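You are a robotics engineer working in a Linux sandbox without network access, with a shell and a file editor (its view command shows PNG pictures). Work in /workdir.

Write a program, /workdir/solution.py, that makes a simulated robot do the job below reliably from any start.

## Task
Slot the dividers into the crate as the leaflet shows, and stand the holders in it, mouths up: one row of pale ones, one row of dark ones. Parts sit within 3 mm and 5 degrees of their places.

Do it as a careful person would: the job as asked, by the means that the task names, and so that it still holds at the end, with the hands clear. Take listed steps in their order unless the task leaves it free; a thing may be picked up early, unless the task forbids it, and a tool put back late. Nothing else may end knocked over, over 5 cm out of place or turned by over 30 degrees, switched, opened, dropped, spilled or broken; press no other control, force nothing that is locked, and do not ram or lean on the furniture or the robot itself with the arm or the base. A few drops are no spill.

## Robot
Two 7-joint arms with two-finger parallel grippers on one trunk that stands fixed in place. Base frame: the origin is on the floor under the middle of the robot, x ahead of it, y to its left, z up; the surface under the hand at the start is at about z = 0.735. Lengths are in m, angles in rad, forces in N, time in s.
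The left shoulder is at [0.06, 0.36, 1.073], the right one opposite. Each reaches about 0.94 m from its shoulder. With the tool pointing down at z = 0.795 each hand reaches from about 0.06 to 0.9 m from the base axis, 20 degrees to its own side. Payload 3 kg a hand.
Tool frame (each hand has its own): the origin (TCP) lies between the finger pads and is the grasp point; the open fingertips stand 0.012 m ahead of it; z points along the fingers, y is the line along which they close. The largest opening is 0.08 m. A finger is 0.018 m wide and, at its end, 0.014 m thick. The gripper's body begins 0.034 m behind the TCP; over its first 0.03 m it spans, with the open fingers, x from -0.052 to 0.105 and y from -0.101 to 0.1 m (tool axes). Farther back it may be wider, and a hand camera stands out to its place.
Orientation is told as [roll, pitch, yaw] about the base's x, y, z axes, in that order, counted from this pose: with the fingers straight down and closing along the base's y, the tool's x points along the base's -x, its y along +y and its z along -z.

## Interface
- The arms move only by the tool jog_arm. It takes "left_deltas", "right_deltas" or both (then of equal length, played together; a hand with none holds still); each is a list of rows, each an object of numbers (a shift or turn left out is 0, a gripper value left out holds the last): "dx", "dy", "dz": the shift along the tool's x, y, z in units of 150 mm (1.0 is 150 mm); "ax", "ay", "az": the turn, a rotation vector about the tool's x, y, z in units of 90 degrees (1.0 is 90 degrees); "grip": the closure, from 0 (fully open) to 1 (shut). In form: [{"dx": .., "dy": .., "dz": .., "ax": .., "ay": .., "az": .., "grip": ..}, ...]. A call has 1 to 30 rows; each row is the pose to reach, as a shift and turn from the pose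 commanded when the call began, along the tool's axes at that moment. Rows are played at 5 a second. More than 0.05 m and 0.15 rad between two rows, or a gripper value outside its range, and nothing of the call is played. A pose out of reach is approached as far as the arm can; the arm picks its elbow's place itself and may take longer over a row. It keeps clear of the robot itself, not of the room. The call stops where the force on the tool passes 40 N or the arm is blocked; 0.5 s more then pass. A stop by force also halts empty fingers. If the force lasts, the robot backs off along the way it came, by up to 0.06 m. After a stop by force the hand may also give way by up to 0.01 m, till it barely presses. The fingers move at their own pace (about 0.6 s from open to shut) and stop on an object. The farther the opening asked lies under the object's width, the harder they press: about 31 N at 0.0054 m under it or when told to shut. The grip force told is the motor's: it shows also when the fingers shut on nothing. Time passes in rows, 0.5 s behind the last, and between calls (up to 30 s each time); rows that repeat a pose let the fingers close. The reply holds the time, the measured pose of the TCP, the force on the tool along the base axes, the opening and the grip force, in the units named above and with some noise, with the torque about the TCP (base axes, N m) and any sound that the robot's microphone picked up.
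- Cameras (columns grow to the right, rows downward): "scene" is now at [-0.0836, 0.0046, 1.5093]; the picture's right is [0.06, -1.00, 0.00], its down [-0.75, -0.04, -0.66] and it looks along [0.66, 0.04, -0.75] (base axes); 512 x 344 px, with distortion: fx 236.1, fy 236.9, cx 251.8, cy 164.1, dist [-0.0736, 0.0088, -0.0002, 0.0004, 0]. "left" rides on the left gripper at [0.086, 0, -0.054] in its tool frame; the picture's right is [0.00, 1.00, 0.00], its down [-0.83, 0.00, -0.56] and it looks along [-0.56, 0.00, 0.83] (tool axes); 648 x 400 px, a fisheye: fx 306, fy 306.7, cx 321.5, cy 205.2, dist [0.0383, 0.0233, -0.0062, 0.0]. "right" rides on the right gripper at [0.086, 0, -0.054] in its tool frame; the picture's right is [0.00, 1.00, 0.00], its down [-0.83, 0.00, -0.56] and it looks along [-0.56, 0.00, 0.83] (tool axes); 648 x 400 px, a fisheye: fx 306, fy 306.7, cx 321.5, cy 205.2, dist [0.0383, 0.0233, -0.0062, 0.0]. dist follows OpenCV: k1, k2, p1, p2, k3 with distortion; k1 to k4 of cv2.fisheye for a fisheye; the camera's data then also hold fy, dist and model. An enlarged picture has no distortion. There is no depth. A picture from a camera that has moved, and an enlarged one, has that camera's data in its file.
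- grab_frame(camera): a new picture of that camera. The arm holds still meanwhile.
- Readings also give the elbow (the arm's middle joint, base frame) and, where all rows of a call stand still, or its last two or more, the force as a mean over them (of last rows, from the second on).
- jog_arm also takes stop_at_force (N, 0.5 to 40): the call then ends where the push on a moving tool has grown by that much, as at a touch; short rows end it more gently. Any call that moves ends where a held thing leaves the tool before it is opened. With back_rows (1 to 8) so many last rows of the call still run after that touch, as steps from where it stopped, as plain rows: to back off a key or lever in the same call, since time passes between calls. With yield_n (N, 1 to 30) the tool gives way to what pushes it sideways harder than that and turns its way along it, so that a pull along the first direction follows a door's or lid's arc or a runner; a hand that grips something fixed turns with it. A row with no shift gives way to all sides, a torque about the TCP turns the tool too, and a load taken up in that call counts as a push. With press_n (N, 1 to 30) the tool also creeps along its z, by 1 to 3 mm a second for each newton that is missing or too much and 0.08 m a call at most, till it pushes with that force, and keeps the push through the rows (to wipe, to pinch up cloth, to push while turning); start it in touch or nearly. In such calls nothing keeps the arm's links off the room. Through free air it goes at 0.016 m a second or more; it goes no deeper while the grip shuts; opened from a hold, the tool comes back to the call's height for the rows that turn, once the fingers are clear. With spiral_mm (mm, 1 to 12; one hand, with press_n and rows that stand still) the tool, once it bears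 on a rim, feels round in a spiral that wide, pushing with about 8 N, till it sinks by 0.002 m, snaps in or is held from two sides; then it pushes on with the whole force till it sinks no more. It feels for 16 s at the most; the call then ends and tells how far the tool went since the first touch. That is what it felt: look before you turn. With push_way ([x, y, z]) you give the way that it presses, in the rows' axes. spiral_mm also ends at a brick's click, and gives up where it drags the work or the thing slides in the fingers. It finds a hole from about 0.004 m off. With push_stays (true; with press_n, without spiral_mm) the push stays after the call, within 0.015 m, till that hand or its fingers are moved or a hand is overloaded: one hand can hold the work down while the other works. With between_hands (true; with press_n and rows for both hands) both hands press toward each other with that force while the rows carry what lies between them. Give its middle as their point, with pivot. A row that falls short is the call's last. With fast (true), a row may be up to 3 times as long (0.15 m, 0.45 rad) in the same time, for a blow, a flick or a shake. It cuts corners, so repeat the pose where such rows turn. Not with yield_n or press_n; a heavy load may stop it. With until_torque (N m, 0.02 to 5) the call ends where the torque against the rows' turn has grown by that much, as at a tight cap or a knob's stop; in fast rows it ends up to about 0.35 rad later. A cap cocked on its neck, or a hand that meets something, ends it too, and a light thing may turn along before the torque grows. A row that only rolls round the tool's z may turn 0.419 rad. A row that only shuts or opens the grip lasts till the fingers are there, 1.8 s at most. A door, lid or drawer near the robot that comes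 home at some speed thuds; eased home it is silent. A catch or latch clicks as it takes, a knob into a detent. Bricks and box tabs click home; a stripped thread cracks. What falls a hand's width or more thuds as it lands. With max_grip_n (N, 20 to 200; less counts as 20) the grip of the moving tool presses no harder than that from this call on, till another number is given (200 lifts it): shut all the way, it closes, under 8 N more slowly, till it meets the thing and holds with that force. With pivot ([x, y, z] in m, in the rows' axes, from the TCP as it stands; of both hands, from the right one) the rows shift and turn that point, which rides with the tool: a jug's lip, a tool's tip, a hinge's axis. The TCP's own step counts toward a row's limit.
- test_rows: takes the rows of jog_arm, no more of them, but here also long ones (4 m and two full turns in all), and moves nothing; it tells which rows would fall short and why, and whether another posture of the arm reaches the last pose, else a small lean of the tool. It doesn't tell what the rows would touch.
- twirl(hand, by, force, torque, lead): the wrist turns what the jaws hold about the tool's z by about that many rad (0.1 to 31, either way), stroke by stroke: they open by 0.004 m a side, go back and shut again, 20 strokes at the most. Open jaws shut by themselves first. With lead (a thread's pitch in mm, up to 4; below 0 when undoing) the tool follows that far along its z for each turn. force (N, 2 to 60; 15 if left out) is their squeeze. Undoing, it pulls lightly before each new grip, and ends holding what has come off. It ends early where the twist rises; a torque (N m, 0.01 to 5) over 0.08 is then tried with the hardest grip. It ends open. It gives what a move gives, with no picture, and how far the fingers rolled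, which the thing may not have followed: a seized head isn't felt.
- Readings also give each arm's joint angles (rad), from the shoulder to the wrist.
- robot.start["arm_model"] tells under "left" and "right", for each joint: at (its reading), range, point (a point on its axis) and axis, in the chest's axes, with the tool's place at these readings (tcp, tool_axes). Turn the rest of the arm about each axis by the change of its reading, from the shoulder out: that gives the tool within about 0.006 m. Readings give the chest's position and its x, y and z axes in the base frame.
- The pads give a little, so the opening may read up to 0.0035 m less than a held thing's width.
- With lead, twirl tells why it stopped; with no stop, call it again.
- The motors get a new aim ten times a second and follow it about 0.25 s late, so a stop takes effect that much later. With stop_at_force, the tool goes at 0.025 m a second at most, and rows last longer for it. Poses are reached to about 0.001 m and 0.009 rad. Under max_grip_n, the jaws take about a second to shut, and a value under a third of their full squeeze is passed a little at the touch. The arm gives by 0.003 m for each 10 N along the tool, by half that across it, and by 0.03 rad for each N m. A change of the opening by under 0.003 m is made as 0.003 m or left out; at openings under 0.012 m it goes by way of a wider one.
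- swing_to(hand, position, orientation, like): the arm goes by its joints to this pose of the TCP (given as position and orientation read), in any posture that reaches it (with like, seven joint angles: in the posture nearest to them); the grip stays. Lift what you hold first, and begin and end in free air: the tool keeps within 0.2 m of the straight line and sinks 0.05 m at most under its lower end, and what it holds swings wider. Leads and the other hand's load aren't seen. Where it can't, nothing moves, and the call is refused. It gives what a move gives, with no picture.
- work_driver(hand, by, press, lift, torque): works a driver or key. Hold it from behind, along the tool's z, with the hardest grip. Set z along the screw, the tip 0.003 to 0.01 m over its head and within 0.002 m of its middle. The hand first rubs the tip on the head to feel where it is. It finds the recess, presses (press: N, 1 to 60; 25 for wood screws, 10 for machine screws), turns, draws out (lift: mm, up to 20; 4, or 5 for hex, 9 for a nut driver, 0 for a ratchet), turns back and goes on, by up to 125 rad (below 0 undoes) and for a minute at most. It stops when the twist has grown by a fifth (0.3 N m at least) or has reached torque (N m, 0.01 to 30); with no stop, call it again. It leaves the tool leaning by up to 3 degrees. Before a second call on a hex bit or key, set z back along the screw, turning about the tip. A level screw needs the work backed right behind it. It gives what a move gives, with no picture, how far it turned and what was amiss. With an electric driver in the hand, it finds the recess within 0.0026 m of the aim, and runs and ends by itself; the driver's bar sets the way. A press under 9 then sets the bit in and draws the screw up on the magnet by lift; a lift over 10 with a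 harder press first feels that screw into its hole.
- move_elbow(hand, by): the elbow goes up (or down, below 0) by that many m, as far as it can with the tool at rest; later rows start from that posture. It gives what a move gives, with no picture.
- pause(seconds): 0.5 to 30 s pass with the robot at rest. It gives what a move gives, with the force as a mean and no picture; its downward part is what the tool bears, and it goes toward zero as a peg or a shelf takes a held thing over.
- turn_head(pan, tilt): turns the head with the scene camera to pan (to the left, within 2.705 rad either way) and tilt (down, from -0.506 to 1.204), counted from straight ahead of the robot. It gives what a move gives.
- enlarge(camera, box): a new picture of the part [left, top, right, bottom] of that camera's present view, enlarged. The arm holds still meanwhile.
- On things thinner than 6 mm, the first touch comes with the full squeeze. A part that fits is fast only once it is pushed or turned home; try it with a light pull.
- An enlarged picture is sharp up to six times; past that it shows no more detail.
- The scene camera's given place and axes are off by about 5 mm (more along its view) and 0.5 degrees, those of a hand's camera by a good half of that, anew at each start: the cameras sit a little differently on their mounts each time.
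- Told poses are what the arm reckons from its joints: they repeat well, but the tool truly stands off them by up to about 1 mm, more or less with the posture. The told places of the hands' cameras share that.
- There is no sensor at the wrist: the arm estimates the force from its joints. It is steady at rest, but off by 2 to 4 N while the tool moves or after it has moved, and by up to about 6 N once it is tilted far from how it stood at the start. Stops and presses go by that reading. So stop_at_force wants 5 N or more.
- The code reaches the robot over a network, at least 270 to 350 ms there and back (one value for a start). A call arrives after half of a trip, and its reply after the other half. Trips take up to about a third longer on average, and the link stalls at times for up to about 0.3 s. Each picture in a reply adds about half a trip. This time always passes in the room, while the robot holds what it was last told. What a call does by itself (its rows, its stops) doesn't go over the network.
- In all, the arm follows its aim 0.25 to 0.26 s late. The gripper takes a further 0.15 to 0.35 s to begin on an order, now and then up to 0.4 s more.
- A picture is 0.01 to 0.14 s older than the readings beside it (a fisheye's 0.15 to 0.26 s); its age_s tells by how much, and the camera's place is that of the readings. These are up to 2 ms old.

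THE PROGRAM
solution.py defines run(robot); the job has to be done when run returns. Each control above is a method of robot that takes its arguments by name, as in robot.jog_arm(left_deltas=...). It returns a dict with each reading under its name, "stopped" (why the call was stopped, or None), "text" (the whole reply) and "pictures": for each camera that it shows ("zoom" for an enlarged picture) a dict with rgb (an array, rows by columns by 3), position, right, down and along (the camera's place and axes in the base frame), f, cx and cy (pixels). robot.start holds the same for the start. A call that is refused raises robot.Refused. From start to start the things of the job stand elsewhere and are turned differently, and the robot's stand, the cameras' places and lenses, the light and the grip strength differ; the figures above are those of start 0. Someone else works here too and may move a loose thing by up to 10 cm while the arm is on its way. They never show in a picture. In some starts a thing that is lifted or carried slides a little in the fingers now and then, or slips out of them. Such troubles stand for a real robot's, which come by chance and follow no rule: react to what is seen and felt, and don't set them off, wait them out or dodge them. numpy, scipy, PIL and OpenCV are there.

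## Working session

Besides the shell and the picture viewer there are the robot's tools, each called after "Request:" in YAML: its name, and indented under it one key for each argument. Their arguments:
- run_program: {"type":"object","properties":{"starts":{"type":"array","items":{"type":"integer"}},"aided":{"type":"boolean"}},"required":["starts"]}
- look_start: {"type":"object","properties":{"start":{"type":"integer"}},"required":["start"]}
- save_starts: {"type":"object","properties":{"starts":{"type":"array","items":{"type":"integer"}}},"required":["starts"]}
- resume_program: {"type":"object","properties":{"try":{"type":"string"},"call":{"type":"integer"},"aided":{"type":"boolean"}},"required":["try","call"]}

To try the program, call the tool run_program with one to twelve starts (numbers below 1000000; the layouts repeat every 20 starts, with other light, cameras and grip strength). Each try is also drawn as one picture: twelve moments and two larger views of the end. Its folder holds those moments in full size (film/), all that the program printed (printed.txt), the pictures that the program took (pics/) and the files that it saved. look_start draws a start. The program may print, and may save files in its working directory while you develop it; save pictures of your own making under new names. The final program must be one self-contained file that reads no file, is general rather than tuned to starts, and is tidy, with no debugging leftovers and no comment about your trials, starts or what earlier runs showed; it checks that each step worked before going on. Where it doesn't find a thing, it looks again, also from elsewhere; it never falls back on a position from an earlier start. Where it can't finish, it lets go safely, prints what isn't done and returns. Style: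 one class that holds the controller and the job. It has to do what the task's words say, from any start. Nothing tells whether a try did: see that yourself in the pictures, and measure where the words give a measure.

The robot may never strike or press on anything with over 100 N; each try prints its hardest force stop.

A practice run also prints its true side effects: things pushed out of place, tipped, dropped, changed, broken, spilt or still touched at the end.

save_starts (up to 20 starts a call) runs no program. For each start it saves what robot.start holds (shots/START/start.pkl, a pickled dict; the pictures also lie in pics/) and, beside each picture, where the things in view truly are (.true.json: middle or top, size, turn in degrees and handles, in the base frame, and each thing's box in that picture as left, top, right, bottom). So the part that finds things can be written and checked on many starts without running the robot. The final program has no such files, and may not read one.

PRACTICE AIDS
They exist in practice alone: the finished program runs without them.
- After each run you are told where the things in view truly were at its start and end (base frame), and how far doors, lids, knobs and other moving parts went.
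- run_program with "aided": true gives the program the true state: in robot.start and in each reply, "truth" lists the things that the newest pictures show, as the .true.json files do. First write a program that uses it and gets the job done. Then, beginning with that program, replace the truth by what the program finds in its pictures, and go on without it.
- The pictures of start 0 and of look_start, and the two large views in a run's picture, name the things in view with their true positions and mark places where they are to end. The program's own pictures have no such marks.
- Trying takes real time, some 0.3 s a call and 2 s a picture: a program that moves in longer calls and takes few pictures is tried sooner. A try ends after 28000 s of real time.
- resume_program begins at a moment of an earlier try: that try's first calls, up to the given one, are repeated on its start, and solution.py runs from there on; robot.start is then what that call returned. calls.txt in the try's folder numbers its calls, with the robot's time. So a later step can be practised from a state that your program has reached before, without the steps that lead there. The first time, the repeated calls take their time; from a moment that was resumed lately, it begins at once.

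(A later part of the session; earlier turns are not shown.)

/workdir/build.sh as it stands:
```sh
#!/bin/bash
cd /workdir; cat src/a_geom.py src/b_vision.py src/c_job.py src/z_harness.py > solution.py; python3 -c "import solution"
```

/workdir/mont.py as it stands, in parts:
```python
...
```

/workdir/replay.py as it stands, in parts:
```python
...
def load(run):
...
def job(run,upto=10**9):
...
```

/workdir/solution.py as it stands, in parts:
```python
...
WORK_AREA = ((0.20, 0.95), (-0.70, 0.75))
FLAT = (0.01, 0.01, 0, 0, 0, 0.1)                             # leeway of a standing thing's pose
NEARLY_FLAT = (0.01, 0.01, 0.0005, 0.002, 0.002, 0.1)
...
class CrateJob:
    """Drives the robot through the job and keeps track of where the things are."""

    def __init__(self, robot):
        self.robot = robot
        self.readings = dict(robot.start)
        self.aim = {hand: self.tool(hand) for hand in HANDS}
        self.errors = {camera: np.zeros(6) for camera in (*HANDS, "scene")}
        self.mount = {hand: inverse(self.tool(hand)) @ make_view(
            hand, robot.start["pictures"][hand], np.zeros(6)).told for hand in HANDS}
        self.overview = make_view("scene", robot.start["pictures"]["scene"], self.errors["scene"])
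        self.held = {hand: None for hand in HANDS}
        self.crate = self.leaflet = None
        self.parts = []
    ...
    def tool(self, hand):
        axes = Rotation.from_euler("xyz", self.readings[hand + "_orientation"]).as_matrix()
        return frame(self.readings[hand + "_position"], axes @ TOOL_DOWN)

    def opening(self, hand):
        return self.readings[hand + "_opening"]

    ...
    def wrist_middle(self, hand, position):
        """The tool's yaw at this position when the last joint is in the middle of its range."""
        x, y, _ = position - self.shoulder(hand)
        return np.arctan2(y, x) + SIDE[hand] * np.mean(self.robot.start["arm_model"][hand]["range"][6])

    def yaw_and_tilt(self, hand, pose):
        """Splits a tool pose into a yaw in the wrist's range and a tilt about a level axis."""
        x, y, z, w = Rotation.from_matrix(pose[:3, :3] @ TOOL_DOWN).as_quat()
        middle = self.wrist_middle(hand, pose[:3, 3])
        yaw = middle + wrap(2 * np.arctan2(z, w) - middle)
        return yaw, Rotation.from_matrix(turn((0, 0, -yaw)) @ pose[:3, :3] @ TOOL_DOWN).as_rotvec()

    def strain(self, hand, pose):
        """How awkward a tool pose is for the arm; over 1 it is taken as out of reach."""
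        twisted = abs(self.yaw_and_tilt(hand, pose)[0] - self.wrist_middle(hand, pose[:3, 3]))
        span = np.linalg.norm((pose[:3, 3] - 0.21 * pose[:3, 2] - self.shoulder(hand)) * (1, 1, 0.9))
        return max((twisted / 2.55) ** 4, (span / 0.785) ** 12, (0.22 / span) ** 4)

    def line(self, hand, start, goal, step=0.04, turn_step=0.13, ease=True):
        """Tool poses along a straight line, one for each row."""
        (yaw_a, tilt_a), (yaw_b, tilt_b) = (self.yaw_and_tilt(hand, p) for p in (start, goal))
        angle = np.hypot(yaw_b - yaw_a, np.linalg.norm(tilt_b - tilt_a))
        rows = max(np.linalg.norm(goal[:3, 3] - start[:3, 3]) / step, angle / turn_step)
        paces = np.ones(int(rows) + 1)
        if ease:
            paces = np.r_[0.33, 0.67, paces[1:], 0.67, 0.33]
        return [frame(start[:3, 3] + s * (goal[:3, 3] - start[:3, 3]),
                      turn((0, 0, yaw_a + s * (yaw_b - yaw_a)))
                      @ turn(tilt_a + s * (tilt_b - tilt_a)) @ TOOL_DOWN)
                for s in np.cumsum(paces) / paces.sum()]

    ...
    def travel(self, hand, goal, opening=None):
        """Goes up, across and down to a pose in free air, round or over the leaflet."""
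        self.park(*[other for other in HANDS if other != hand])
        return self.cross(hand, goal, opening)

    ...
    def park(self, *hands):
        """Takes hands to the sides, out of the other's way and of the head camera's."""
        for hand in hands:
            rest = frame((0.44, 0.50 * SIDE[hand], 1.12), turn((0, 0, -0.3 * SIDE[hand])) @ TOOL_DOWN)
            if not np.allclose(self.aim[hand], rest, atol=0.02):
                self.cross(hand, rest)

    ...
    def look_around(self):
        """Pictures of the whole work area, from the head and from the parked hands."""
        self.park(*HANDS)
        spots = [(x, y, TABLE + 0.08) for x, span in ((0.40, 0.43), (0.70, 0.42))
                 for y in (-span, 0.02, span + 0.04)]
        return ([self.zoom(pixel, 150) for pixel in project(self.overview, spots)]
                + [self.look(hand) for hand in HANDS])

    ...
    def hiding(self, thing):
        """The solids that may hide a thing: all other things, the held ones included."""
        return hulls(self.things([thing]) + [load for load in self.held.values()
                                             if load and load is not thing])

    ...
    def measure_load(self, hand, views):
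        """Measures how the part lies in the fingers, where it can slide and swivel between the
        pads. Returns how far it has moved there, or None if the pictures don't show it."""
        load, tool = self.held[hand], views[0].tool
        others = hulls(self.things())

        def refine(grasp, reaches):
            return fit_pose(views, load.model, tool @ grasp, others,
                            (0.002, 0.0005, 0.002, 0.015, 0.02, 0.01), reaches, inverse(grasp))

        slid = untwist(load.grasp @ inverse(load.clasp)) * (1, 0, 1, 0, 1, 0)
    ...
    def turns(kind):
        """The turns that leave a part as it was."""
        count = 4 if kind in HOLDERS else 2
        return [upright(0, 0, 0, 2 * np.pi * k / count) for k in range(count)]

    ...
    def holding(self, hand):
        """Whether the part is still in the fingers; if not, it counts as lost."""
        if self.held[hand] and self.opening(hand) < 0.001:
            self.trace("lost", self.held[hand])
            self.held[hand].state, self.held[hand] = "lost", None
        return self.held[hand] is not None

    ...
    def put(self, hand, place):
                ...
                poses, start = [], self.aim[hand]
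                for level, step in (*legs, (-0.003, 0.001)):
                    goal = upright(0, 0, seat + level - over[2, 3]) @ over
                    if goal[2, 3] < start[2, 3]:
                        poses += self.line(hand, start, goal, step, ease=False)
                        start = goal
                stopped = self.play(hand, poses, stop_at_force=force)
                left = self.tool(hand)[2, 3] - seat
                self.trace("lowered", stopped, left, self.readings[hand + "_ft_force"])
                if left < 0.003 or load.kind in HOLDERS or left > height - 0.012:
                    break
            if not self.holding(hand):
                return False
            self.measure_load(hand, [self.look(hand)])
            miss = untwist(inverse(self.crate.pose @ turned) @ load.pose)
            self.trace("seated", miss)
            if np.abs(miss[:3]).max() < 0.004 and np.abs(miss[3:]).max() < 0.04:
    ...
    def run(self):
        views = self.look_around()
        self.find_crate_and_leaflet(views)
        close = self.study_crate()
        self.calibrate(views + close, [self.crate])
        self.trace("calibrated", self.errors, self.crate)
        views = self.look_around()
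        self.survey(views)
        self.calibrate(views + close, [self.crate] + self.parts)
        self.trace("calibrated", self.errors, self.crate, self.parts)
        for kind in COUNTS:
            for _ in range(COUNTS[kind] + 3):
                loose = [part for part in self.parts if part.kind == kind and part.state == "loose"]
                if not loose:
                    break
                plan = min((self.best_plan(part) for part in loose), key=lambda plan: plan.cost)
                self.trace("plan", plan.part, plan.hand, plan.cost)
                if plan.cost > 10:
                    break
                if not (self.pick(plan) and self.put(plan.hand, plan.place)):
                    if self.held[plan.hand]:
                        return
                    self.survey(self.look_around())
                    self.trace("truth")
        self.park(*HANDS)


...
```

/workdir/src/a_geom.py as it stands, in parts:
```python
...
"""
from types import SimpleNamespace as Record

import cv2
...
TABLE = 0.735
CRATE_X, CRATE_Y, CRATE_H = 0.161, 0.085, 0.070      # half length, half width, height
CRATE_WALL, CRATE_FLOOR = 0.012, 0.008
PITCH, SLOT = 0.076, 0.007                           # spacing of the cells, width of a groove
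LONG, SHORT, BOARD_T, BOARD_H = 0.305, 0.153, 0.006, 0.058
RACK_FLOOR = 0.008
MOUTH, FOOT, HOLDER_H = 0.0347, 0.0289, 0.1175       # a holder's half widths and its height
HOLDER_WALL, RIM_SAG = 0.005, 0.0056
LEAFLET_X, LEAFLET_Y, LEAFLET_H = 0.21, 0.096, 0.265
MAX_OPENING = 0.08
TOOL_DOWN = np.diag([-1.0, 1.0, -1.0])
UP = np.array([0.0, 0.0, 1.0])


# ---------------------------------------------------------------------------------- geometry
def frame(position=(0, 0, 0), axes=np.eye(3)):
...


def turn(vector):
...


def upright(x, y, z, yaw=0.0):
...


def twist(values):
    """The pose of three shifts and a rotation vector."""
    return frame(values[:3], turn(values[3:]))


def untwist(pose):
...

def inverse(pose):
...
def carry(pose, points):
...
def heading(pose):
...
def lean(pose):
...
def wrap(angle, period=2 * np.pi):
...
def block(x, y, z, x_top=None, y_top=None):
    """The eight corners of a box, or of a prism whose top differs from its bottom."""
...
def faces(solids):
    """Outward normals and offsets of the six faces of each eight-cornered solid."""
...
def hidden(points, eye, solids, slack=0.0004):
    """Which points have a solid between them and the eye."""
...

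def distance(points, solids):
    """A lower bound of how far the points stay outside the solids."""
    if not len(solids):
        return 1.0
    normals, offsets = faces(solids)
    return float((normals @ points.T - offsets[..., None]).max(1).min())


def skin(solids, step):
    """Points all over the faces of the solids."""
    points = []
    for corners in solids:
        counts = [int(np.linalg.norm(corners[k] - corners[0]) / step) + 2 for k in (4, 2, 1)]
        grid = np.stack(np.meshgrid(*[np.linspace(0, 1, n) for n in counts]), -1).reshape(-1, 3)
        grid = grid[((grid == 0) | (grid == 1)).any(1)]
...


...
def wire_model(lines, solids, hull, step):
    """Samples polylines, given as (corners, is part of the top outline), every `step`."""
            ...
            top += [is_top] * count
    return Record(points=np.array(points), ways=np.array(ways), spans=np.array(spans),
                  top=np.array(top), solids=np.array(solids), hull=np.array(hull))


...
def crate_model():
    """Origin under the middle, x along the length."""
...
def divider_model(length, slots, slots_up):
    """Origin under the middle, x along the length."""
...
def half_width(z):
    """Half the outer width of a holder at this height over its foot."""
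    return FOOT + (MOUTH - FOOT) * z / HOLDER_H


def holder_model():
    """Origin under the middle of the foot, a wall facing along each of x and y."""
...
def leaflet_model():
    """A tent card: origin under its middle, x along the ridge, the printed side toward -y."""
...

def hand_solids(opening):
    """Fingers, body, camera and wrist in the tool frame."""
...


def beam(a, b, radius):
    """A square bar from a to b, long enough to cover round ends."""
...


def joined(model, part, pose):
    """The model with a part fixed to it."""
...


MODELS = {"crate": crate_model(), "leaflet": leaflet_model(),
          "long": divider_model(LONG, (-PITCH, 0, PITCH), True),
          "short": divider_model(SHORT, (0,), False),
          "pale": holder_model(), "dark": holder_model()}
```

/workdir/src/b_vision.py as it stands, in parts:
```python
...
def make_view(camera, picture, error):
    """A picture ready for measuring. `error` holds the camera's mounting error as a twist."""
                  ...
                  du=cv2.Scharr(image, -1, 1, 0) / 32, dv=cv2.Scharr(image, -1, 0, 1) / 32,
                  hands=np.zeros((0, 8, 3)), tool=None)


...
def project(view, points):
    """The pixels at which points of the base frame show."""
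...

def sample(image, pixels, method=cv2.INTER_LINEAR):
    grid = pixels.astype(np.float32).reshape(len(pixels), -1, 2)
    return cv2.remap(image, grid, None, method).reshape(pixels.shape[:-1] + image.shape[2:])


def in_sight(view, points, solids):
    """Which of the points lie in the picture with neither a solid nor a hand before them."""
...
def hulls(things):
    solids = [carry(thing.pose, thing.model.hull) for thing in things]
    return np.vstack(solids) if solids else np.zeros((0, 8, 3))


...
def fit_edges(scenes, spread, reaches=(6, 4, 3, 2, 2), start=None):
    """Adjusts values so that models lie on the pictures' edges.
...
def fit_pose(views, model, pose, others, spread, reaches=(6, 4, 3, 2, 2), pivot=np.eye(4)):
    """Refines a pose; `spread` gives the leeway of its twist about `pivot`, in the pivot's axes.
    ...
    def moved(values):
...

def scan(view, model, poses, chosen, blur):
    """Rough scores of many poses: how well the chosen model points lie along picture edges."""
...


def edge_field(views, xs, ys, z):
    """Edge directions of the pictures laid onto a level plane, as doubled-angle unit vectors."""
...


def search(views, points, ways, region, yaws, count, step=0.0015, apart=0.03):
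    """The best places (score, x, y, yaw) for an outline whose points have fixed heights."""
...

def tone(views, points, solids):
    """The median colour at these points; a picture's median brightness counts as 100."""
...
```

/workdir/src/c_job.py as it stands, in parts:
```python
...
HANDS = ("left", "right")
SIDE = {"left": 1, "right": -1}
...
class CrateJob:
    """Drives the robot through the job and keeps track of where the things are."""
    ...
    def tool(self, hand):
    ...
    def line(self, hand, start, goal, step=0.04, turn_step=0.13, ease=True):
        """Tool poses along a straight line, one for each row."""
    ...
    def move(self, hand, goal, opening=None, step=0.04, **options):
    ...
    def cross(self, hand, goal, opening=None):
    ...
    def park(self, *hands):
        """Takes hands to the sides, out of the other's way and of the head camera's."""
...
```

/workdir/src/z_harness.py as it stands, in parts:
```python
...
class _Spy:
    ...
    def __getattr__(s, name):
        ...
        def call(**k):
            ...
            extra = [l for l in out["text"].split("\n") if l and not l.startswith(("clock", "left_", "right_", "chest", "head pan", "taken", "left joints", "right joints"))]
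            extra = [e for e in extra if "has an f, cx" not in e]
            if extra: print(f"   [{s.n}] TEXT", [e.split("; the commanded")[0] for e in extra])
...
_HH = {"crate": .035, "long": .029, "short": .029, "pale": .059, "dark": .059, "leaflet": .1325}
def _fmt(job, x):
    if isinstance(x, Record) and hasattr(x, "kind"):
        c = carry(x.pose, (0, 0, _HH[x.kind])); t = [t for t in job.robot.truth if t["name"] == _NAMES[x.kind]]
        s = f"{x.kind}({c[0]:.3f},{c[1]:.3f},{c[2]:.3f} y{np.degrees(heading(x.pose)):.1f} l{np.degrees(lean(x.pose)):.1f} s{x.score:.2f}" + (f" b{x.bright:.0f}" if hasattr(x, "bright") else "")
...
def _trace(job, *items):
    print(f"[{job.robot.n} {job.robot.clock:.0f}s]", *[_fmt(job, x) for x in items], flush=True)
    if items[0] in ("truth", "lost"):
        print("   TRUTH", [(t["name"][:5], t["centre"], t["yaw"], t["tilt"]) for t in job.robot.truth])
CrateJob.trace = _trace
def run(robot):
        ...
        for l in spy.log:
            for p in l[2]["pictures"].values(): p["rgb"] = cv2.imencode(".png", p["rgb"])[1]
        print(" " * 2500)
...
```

View /tmp/a.png

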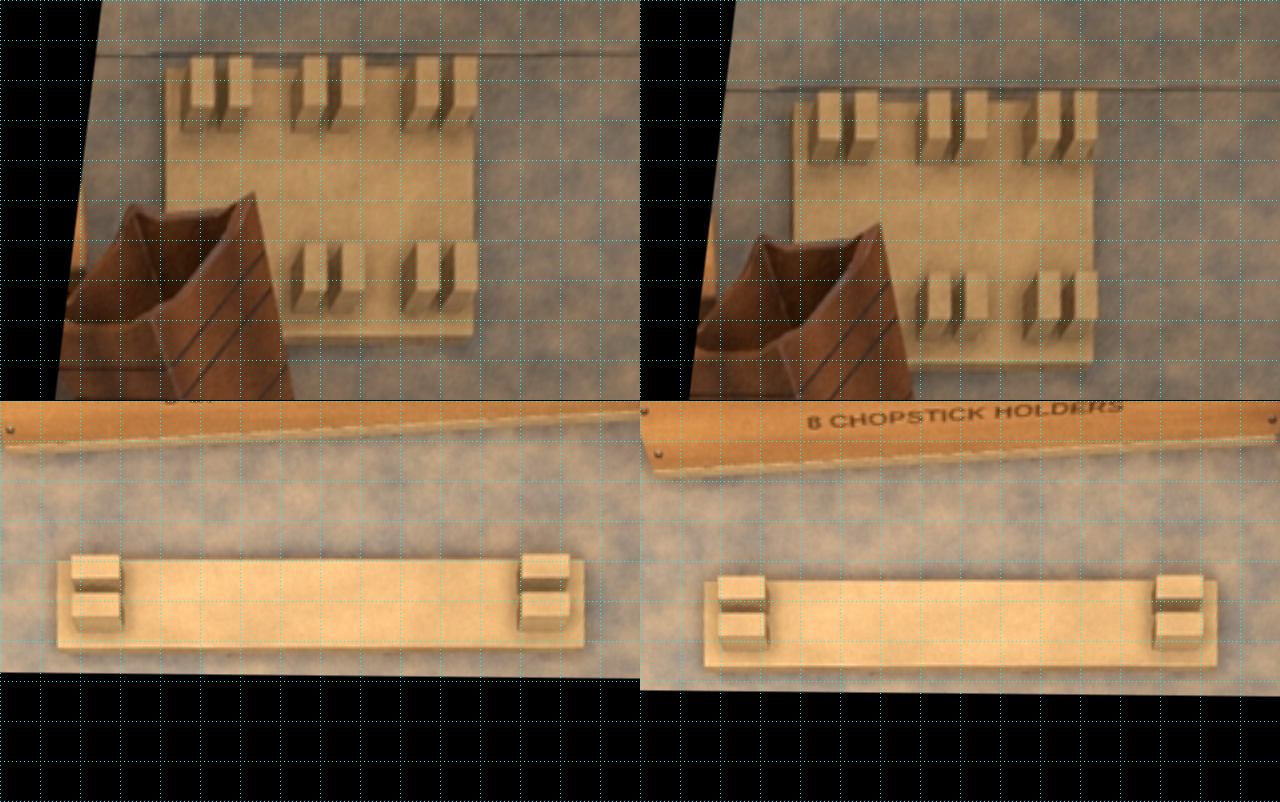

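```bash
cd /workdir && python3 - <<'EOF'
from replay import *
st,log=load('008_start9')
last=None
for i,(n,k,r) in enumerate(log):
    if 'right_position' in r and 'right_deltas' in k and np.allclose(r['right_position'],(0.44,-0.5,1.12),atol=0.01): print(i,r['right_joint angles'],r['right_elbow'])
print(st['arm_model']['right']['range'])
EOF
cat src/a_geom.py src/b_vision.py src/c_job.py > solution.py; cat >> solution.py <<'EOF'

def run(robot):
    j = CrateJob(robot)
    j.park(*HANDS)
    def rows(hand, poses):
        out=[]
        for p in poses:
            c = untwist(inverse(j.aim[hand]) @ p)
            out.append(dict(zip(("dx", "dy", "dz", "ax", "ay", "az"), np.r_[c[:3] / 0.15, c[3:] / (np.pi / 2)].tolist())))
        return out
    far = frame((0.95, -0.3, 0.8), turn((0,0.8,0)) @ TOOL_DOWN)
    for goal in (far, frame((0.55, -0.3, 0.8), turn((0,0,3.0))@turn((0,0.8,0)) @ TOOL_DOWN)):
        r = robot.test_rows(right_deltas=rows("right", j.line("right", j.aim["right"], goal, 0.2, 0.6, ease=False)))
        print({k: v for k, v in r.items() if k != "pictures"})
    for cam in (1, -1):
      for sep in (0.08,):
        T = {}
        for hand in HANDS:
            s = SIDE[hand]; z = np.array([0, -s, -1]) / np.sqrt(2); x = np.array([cam * s, 0, 0.])
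            T[hand] = frame((0.48 + cam * s * sep / 2, 0, 1.0), np.c_[x, np.cross(z, x), z])
        T["left"] = T["left"] @ upright(0, 0, -0.0095); T["right"] = T["right"] @ upright(0, 0, -0.02)
        print(j.cross("left", T["left"], 0.058), j.cross("right", T["right"] @ upright(0, 0, -0.1), 0.022), j.move("right", T["right"], step=0.01))
        print(untwist(inverse(T["right"]) @ j.tool("right")).round(4), j.readings["text"][-300:], j.readings["left_joint angles"], j.readings["right_joint angles"])
        robot.grab_frame(camera="scene")
        j.move("left", T["left"] @ upright(0, 0, -0.1)); j.park(*HANDS)
        print(j.readings["left_joint angles"], j.readings["right_joint angles"])
EOF
```

```text
1 [-0.072, -0.49, -0.25, 2.421, -0.126, 1.203, -0.543] [-0.0199, -0.3748, 1.3888]
24 [-0.513, -0.48, 0.14, 2.423, 0.066, 1.196, -0.707] [0.0021, -0.314, 1.3908]
134 [-1.164, -0.641, 0.682, 2.409, 0.408, 1.278, -1.009] [0.0529, -0.213, 1.365]
222 [-1.134, -0.614, 0.665, 2.402, 0.377, 1.269, -0.983] [0.0512, -0.2209, 1.3689]
[[-2.86234, 2.86234], [-1.72788, 1.72788], [-2.86234, 2.86234], [0.10472, 3.03687], [-2.86234, 2.86234], [-0.57596, 3.12414], [-3.64774, 2.07694]]
```

Request:
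run_program:
  starts: [3]
  aided: true

```text
start 3: the program ran to its end; ended at 62 s after 18 calls; force stops 0; side effects: none; picture: runs/009_start3/film.png
truly, at the start (base frame, m): carrying crate middle [0.646, 0.077, 0.77], turned -78.0 degrees; long divider middle [0.435, 0.1, 0.772], turned -90.0 degrees; short divider middle [0.64, -0.15, 0.772], turned 0.0 degrees; short divider middle [0.64, -0.205, 0.772], turned 0.0 degrees; short divider middle [0.64, -0.26, 0.772], turned 0.0 degrees; bare holder middle [0.568, 0.329, 0.794], turned -168.0 degrees; bare holder middle [0.589, 0.484, 0.794], turned 74.0 degrees; bare holder middle [0.67, 0.333, 0.794], turned 12.0 degrees; bare holder middle [0.459, -0.345, 0.794], turned -157.0 degrees; stained holder middle [0.455, 0.581, 0.794], turned -78.0 degrees; stained holder middle [0.435, 0.43, 0.794], turned -32.0 degrees; stained holder middle [0.724, 0.499, 0.794], turned 163.0 degrees; stained holder middle [0.456, -0.157, 0.794], turned 95.0 degrees
truly, at the end (base frame, m): carrying crate middle [0.646, 0.077, 0.77], turned -78.0 degrees; long divider middle [0.435, 0.1, 0.772], turned -90.0 degrees; short divider middle [0.64, -0.15, 0.772], turned 0.0 degrees; short divider middle [0.64, -0.205, 0.772], turned 0.0 degrees; short divider middle [0.64, -0.26, 0.772], turned 0.0 degrees; bare holder middle [0.568, 0.329, 0.794], turned -168.0 degrees; bare holder middle [0.589, 0.484, 0.794], turned 74.0 degrees; bare holder middle [0.67, 0.333, 0.794], turned 12.0 degrees; bare holder middle [0.459, -0.345, 0.794], turned -157.0 degrees; stained holder middle [0.455, 0.581, 0.794], turned -78.0 degrees; stained holder middle [0.435, 0.43, 0.794], turned -32.0 degrees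; stained holder middle [0.724, 0.499, 0.794], turned 163.0 degrees; stained holder middle [0.456, -0.157, 0.794], turned 95.0 degrees
'yaw': 0.0, 'tilt': 0, 'foot_top_z': [0.743, 0.801]}, {'name': 'short divider', 'centre': [0.64, -0.26, 0.772], 'size': [0.153, 0.006, 0.058], 'yaw': 0.0, 'tilt': 0, 'foot_top_z': [0.743, 0.801]}, {'name': 'bare holder', 'centre': [0.568, 0.329, 0.794], 'size': [0.07, 0.07, 0.118], 'yaw': -168.0, 'tilt': 0, 'foot_top_z': [0.735, 0.853]}, {'name': 'bare holder', 'centre': [0.589, 0.484, 0.794], 'size': [0.07, 0.07, 0.118], 'yaw': 74.0, 'tilt': 0, 'foot_top_z': [0.735, 0.853]}, {'name': 'bare holder', 'centre': [0.67, 0.333, 0.794], 'size': [0.07, 0.07, 0.118], 'yaw': 12.0, 'tilt': 0, 'foot_top_z': [0.735, 0.853]}, {'name': 'bare holder', 'centre': [0.459, -0.345, 0.794], 'size': [0.07, 0.07, 0.118], 'yaw': -157.0, 'tilt': 0, 'foot_top_z': [0.735, 0.853]}, {'name': 'stained holder', 'centre': [0.455, 0.581, 0.794], 'size': [0.07, 0.07, 0.118], 'yaw': -78.0, 'tilt': 0, 'foot_top_z': [0.735, 0.853]}, {'name': 'stained holder', 'centre': [0.435, 0.43, 0.794], 'size': [0.07, 0.07, 0.118], 'yaw': -32.0, 'tilt': 0, 'foot_top_z': [0.735, 0.853]}, {'name': 'stained holder', 'centre': [0.724, 0.499, 0.794], 'size': [0.07, 0.07, 0.118], 'yaw': 163.0, 'tilt': 0, 'foot_top_z': [0.735, 0.853]}, {'name': 'stained holder', 'centre': [0.456, -0.157, 0.794], 'size': [0.07, 0.07, 0.118], 'yaw': 95.0, 'tilt': 0, 'foot_top_z': [0.735, 0.853]}]}
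None None None
[ 0.0001  0.0001  0.0001  0.0014 -0.0014  0.0028] 0.866, -0.131, -0.22, 2.492, 1.211, 0.618, -0.333]
right_elbow: [0.0989, -0.342, 1.3971]
right joints allow a turn about the tool's z of: [2.269, -3.316]
chest position: [-0.0002, 0.0, 1.073]
chest axes: [[1.0, 0.0, 0.0001], [0.0, 1.0, 0.0001], [-0.0001, -0.0001, 1.0]]
head pan, tilt: [0.176, 0.846] [2.281, -0.506, -1.67, 2.335, 0.489, 0.377, -3.074] [0.866, -0.131, -0.22, 2.492, 1.211, 0.618, -0.333]
[-0.162, -0.48, -0.168, 2.421, -0.082, 1.196, -0.583] [0.197, -0.538, -0.476, 2.414, -0.253, 1.225, -0.429]
None None None
[-0.0002 -0.0003  0.0006 -0.0034  0.0047  0.0033] angles: [2.192, -0.782, -1.63, 2.363, -0.206, 0.353, -2.573]
right_elbow: [0.2591, -0.4959, 1.2939]
right joints allow a turn about the tool's z of: [5.411, -1.571]
chest position: [-0.0001, 0.0001, 1.073]
chest axes: [[1.0, 0.0, 0.0], [0.0, 1.0, 0.0], [0.0, 0.0, 1.0]]
head pan, tilt: [0.176, 0.846] [0.447, -0.101, 0.206, 2.475, 1.272, 0.644, -0.37] [2.192, -0.782, -1.63, 2.363, -0.206, 0.353, -2.573]
[-0.155, -0.483, -0.175, 2.424, -0.086, 1.194, -0.578] [0.159, -0.529, -0.445, 2.416, -0.23, 1.218, -0.45]
```

```bash
cd /workdir && sed -E "s/'truth': \[.*//" runs/009_start3/printed.txt | head -2 | cut -c1-1500; ls runs/009_start3/pics; python3 mont.py /tmp/a.png 2 1.2 runs/009_start3/pics/*scene.png
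```

```text
{'stopped': None, 'text': 'right hand would fall short: row 3, 4 (row 3: the arm is stretched; short by 0.083 m and 0.105 rad; no clear posture reaches the last pose from here)', 'right hand would fall short': 'row 3, 4 (row 3: the arm is stretched; short by 0.083 m and 0.105 rad; no clear posture reaches the last pose from here)', 
{'stopped': None, 'text': 'every row is in reach', 'every row is in reach': '', 
000_left.json
000_left.png
000_right.json
000_right.png
000_scene.json
000_scene.png
011_scene.json
011_scene.png
021_scene.json
021_scene.png
```

View /tmp/a.png

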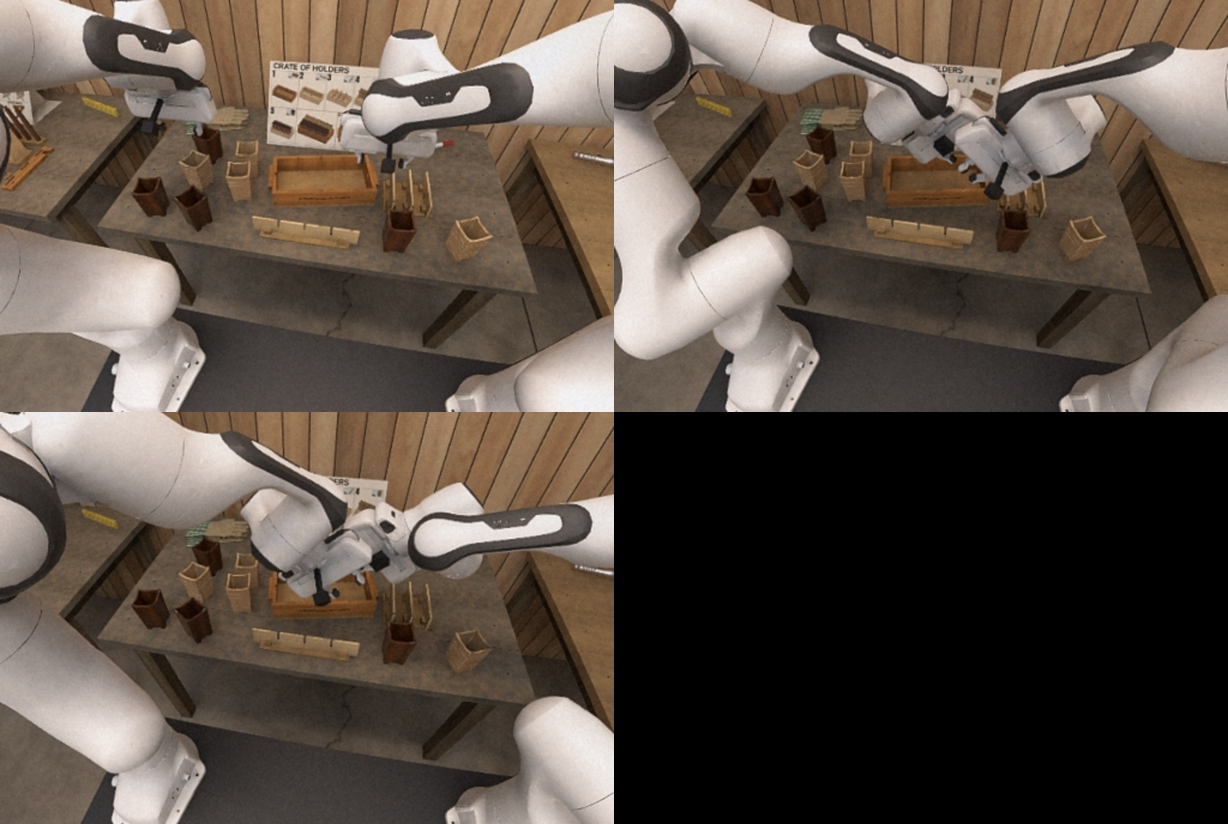

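```bash
cd /workdir && python3 - <<'EOF'
s=open('src/a_geom.py').read()
s=s.replace('''from types import SimpleNamespace as Record
''','''from functools import lru_cache
from itertools import product
from types import SimpleNamespace as Record
''')
s=s.replace('''HOLDER_WALL, RIM_SAG = 0.005, 0.0056
''','''HOLDER_WALL, RIM_SAG = 0.005, 0.0056
TAPER = (MOUTH - FOOT) / HOLDER_H
''')
s=s.replace('''UP = np.array([0.0, 0.0, 1.0])
''','''UP = np.array([0.0, 0.0, 1.0])
NO_SOLIDS = np.zeros((0, 8, 3))
''')
s=s.replace('''def twist(values):''','''def turned(x, y, z):
    return frame(axes=turn((x, y, z)))


def twist(values):''')
old=s[s.index('def distance('):s.index('def skin(')]
s=s.replace(old,'''def distances(points, solids):
    """For each point a lower bound of how far it stays outside the solids, 0.2 at the most."""
    near = ((solids.min(1) < points.max(0) + 0.1) & (solids.max(1) > points.min(0) - 0.1)).all(1)
    result = np.full(len(points), 0.2)
    for normals, offsets in zip(*faces(solids[near])):
        result = np.minimum(result, (normals @ points.T - offsets[:, None]).max(0))
    return result


''')
s=s.replace('''    return Record(points=np.array(points), ways=np.array(ways), spans=np.array(spans),
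                  top=np.array(top), solids=np.array(solids), hull=np.array(hull))''','''    solids, hull = (np.reshape(boxes, (-1, 8, 3)) for boxes in (solids, hull))
    return Record(points=np.array(points), ways=np.array(ways), spans=np.array(spans),
                  top=np.array(top), solids=solids, hull=hull)''')
s=s.replace('''    return FOOT + (MOUTH - FOOT) * z / HOLDER_H''','''    return FOOT + TAPER * z''')
s=s.replace('''def hand_solids(opening):''','''def rack_model(post):
    """A divider's share of its rack, in the divider's frame; `post` is where the posts stand."""
    solids = [block((-post - 0.022, post + 0.022), (-0.025, 0.025), (-RACK_FLOOR, 0))]
    solids += [block((x - 0.012, x + 0.012), (y - 0.0055, y + 0.0055), (0, 0.022))
               for x in (-post, post) for y in (-0.0095, 0.0095)]
    return wire_model([], solids, solids, 1)


def pad_model(side):
    """The outline of a finger's dark pad as the hand's camera sees it; origin on its face."""
    x, inner, outer, tip, root = 0.0096, side * 0.0035, side * 0.0087, 0.0082, -0.0058
    corners = [(x, inner, tip), (x, outer, tip), (x, outer, root), (-x, outer, root), (-x, inner, root)]
    return wire_model([(corners, False)], [], [], 0.002)


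def hand_solids(opening):''')
s=s.replace('''def beam(a, b, radius):''','''@lru_cache(None)
def hand_skin(opening):
    solids = hand_solids(opening)
    return np.vstack([skin(solids[:4], 0.015), skin(solids[4:], 0.006)])


def beam(a, b, radius):''')
s=s[:s.index('MODELS = {')]+'''MODELS = {"crate": crate_model(), "leaflet": leaflet_model(),
          "long": divider_model(LONG, (-PITCH, 0, PITCH), True), "long rack": rack_model(0.110),
          "short": divider_model(SHORT, (0,), False), "short rack": rack_model(0.045),
          "pale": holder_model(), "dark": holder_model()}
PADS = {side: pad_model(side) for side in (-1, 1)}
TABLE_TOP = block((0.1, 1.3), (-1, 1), (TABLE - 0.2, TABLE - 0.004))


'''
s=s.replace('''def joined(model, part, pose):''','''def middle(model):
    return model.hull.reshape(-1, 3).mean(0)


def joined(model, part, pose):''')
open('src/a_geom.py','w').write(s)

s=open('src/b_vision.py').read()
s=s.replace('hands=np.zeros((0, 8, 3)), tool=None)','hands=NO_SOLIDS, tool=None, opening=None)')
s=s.replace('''    solids = [carry(thing.pose, thing.model.hull) for thing in things]
    return np.vstack(solids) if solids else np.zeros((0, 8, 3))''','''    return np.vstack([NO_SOLIDS, *(carry(thing.pose, thing.model.hull) for thing in things)])''')
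s=s.replace('''def sample(image, pixels, method=cv2.INTER_LINEAR):
    grid = pixels.astype(np.float32).reshape(len(pixels), -1, 2)
    return cv2.remap(image, grid, None, method).reshape(pixels.shape[:-1] + image.shape[2:])
''','''def sample(image, pixels, method=cv2.INTER_LINEAR):
    flat = pixels.astype(np.float32).reshape(-1, 2)
    grid = np.pad(flat, ((0, 256 - len(flat) % 256), (0, 0))).reshape(-1, 256, 2)
    values = cv2.remap(image, grid, None, method).reshape(-1, *image.shape[2:])
    return values[:len(flat)].reshape(pixels.shape[:-1] + image.shape[2:])
''')
old=s[s.index('def scan('):s.index('def edge_field(')]
s=s.replace(old,'''def edge_map(view, blur):
    """The picture's edge directions as blurred doubled-angle unit vectors."""
    slope = view.du + 1j * view.dv
    field = view.lit * (slope ** 2).sum(-1) / ((np.abs(slope) ** 2).sum(-1) + 3.0 ** 2)
    return cv2.GaussianBlur(np.dstack([field.real, field.imag]).astype(np.float32), (0, 0), blur)


def scan(view, model, poses, chosen, blur):
    """Rough scores of many poses: how well the chosen model points lie along picture edges."""
    field = edge_map(view, blur)
    ends = np.stack([model.points[chosen], model.points[chosen] + 0.001 * model.ways[chosen]])
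    scores = []
    for batch in np.array_split(poses, len(poses) // 2000 + 1):
        a, b = (project(view, p @ batch[:, :3, :3].transpose(0, 2, 1) + batch[:, None, :3, 3])
                for p in ends)
        way = (b - a) @ (1, 1j)
        scores.append(-(sample(field, a) @ (1, -1j) * way ** 2 / (np.abs(way) ** 2 + 1e-3)).real.mean(1))
    return np.concatenate(scores)


''')
s=s.replace('''def tone(''','''def edge_volume(views, points, solids):
    """For each point in space a quadratic form: how well the pictures show an edge through it
    that runs in a given direction. Inside the solids every direction counts against."""
    forms, cover = np.zeros((len(points), 3, 3), np.float32), np.zeros(len(points), np.float32)
    depth = distances(points, np.vstack([solids, [TABLE_TOP]]))
    for view in views:
        index = np.flatnonzero(depth > 0.002)
        index = index[in_sight(view, points[index], solids)]
        pixels = project(view, points[index])
        ways = np.stack([(project(view, points[index] + 0.001 * axis) - pixels) @ (1, 1j)
                         for axis in np.eye(3)], 1)
        ways /= np.linalg.norm(ways, axis=1, keepdims=True) / np.sqrt(2)
        blur = 0.0025 * view.lens["f"] / np.linalg.norm(points.mean(0) - view.told[:3, 3])
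        edges = sample(edge_map(view, blur), pixels) @ (1, -1j)
        forms[index] -= (edges[:, None, None] * ways[:, :, None] * ways[:, None]).real
        cover[index] += 1
    forms /= np.maximum(cover, len(views) / 2)[:, None, None]
    forms[depth < -0.002] = -0.3 * np.eye(3)
    return forms


def tumbles(model):
    """Orientations that cover all the ways in which a fallen part may lie."""
    size = np.ptp(model.hull[0], axis=0)
    count = int(4 * np.pi * (size.max() / 0.022) ** 2)
    heights = np.linspace(-1, 1, count)
    if size[2] > size[0]:
        base, rolls = np.eye(3), np.arange(0, 90, 15)
    else:
        base, rolls = turn((0, -np.pi / 2, 0)), np.arange(0, 180, 15)
        heights = heights[(heights >= 0) & (heights < 0.14 / size[0])]
    return [turn((0, 0, 2.39996 * k)) @ turn((0, np.arccos(height), 0)) @ turn((0, 0, roll)) @ base
            for k, height in enumerate(heights) for roll in np.radians(rolls)]


def search_space(views, model, centre, solids, count, span=0.17, step=0.005):
    """The best rough poses, in any orientation, of a part that lies near `centre`."""
    offsets = model.points - middle(model)
    margin = int(np.linalg.norm(offsets, axis=1).max() / step) + 1
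    corner = np.array([centre[0] - span, centre[1] - span, TABLE + 0.003])
    inner = np.array([2 * span / step, 2 * span / step, 0.165 / step], int)
    cells = np.indices(inner + 2 * margin).reshape(3, -1).T - margin
    wanted = (cells[:, 2] >= -1) & (cells[:, 2] * step < 0.22)
    forms = np.zeros((len(cells), 9), np.float32)
    forms[cells[:, 2] < -1] = -0.3 * np.eye(3).ravel()
    forms[wanted] = edge_volume(views, corner + step * cells[wanted], solids).reshape(-1, 9)
    forms = np.ascontiguousarray(forms.T)
    spaced = np.diff(np.cumsum(model.spans) // 0.009, prepend=0) > 0
    points, offsets, axis = model.points[spaced], offsets[spaced], np.abs(model.ways[spaced]).argmax(1)
    found = []
    for axes in tumbles(model):
        eyes = [(view.told[:3, 3] - (*centre[:2], TABLE)) @ axes + middle(model) for view in views[:3]]
        shown = np.mean([~hidden(points, eye, model.solids) for eye in eyes], 0) > 0.5
        volumes = np.einsum("ik,jk->kij", axes, axes).reshape(3, 9).astype(np.float32) @ forms
        volumes = volumes.reshape(3, *(inner + 2 * margin))
        score = np.zeros(inner, np.float32)
        for k, (x, y, z) in zip(axis[shown], np.rint(offsets[shown] @ axes.T / step).astype(int) + margin):
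            score += volumes[k, x:x + inner[0], y:y + inner[1], z:z + inner[2]]
        spot = corner + step * np.array(np.unravel_index(score.argmax(), inner))
        found.append((score.max() / (shown.sum() + 10), frame(spot - axes @ middle(model), axes)))
    poses, boxes = [], np.ones((1, 8, 3))
    for _, pose in sorted(found, key=lambda pair: -pair[0]):
        box = carry(pose, model.hull[0])
        if np.linalg.norm(boxes[:, :, None] - box, axis=-1).min(1).max(1).min() > 0.012:
            poses.append(pose)
            boxes = np.vstack([boxes, [box]])
        if len(poses) == count:
            break
    return poses


def tone(''')
open('src/b_vision.py','w').write(s)
EOF
cat > src/c_job.py <<'EOF'
# ------------------------------------------------------------------------ controller and job

HANDS = ("left", "right")
SIDE = {"left": 1, "right": -1}
OTHER = {"left": "right", "right": "left"}
HOLDERS = ("pale", "dark")
COUNTS = {"long": 1, "short": 3, "pale": 4, "dark": 4}        # in the leaflet's order
WORK_AREA = ((0.20, 0.95), (-0.70, 0.75))
SAFE_LEVEL = TABLE + CRATE_FLOOR + HOLDER_H + 0.02            # what is carried stays over this
FLAT = (0.01, 0.01, 0, 0, 0, 0.1)                             # leeways of a thing's pose
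NEARLY_FLAT = (0.01, 0.01, 0.0005, 0.002, 0.002, 0.1)
FREE = (0.01, 0.01, 0.01, 0.1, 0.1, 0.1)
IN_FINGERS = (0.002, 0.0005, 0.002, 0.015, 0.02, 0.01)
GOOD_FIT = 0.5
PINCH_OPENING = 0.022
UNFIT = 20                                                    # a cost that rules a plan out


def symmetries(kind):
    """The turns that leave a part as it was."""
    count = 4 if kind in HOLDERS else 2
    return [turned(0, 0, 2 * np.pi * k / count) for k in range(count)]


def make_grip(pose, width, cost=0.0):
    """A way to hold a part: the tool's pose in the part's frame and the width between the pads."""
    return Record(pose=pose, width=width, cost=cost,
                  opening=PINCH_OPENING if width < PINCH_OPENING else min(width + 0.016, MAX_OPENING))


def pinches(kind):
    """Grips from above that fit into the crate: on a holder's wall, on a divider's top edge."""
    if kind in HOLDERS:
        z = HOLDER_H - 0.017
        wall = frame((0, HOLDER_WALL / 2 - half_width(z), z), turn((TAPER, 0, 0)))
        return [make_grip(wall @ turned(0, 0, yaw) @ frame(axes=TOOL_DOWN), HOLDER_WALL)
                for yaw in (0, np.pi)]
    offsets = (0, -0.04, -0.11) if kind == "long" else (-0.02, -0.045)
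    return [make_grip(frame((x, 0, BOARD_H - 0.009), TOOL_DOWN), BOARD_T, 1.5 * k)
            for k, x in enumerate(offsets)]


def rescue_grips(kind):
    """Further grips for a fallen part: across a holder at many angles; across a divider's width
    or on its bottom edge, off the middle, so that the other hand can take it over."""
    grips = []
    if kind in HOLDERS:
        for angle, z, yaw in product(np.radians((0, 25, 45, 65, 90, 115, 135)),
                                     (0.03, 0.06, 0.088), (0, np.pi)):
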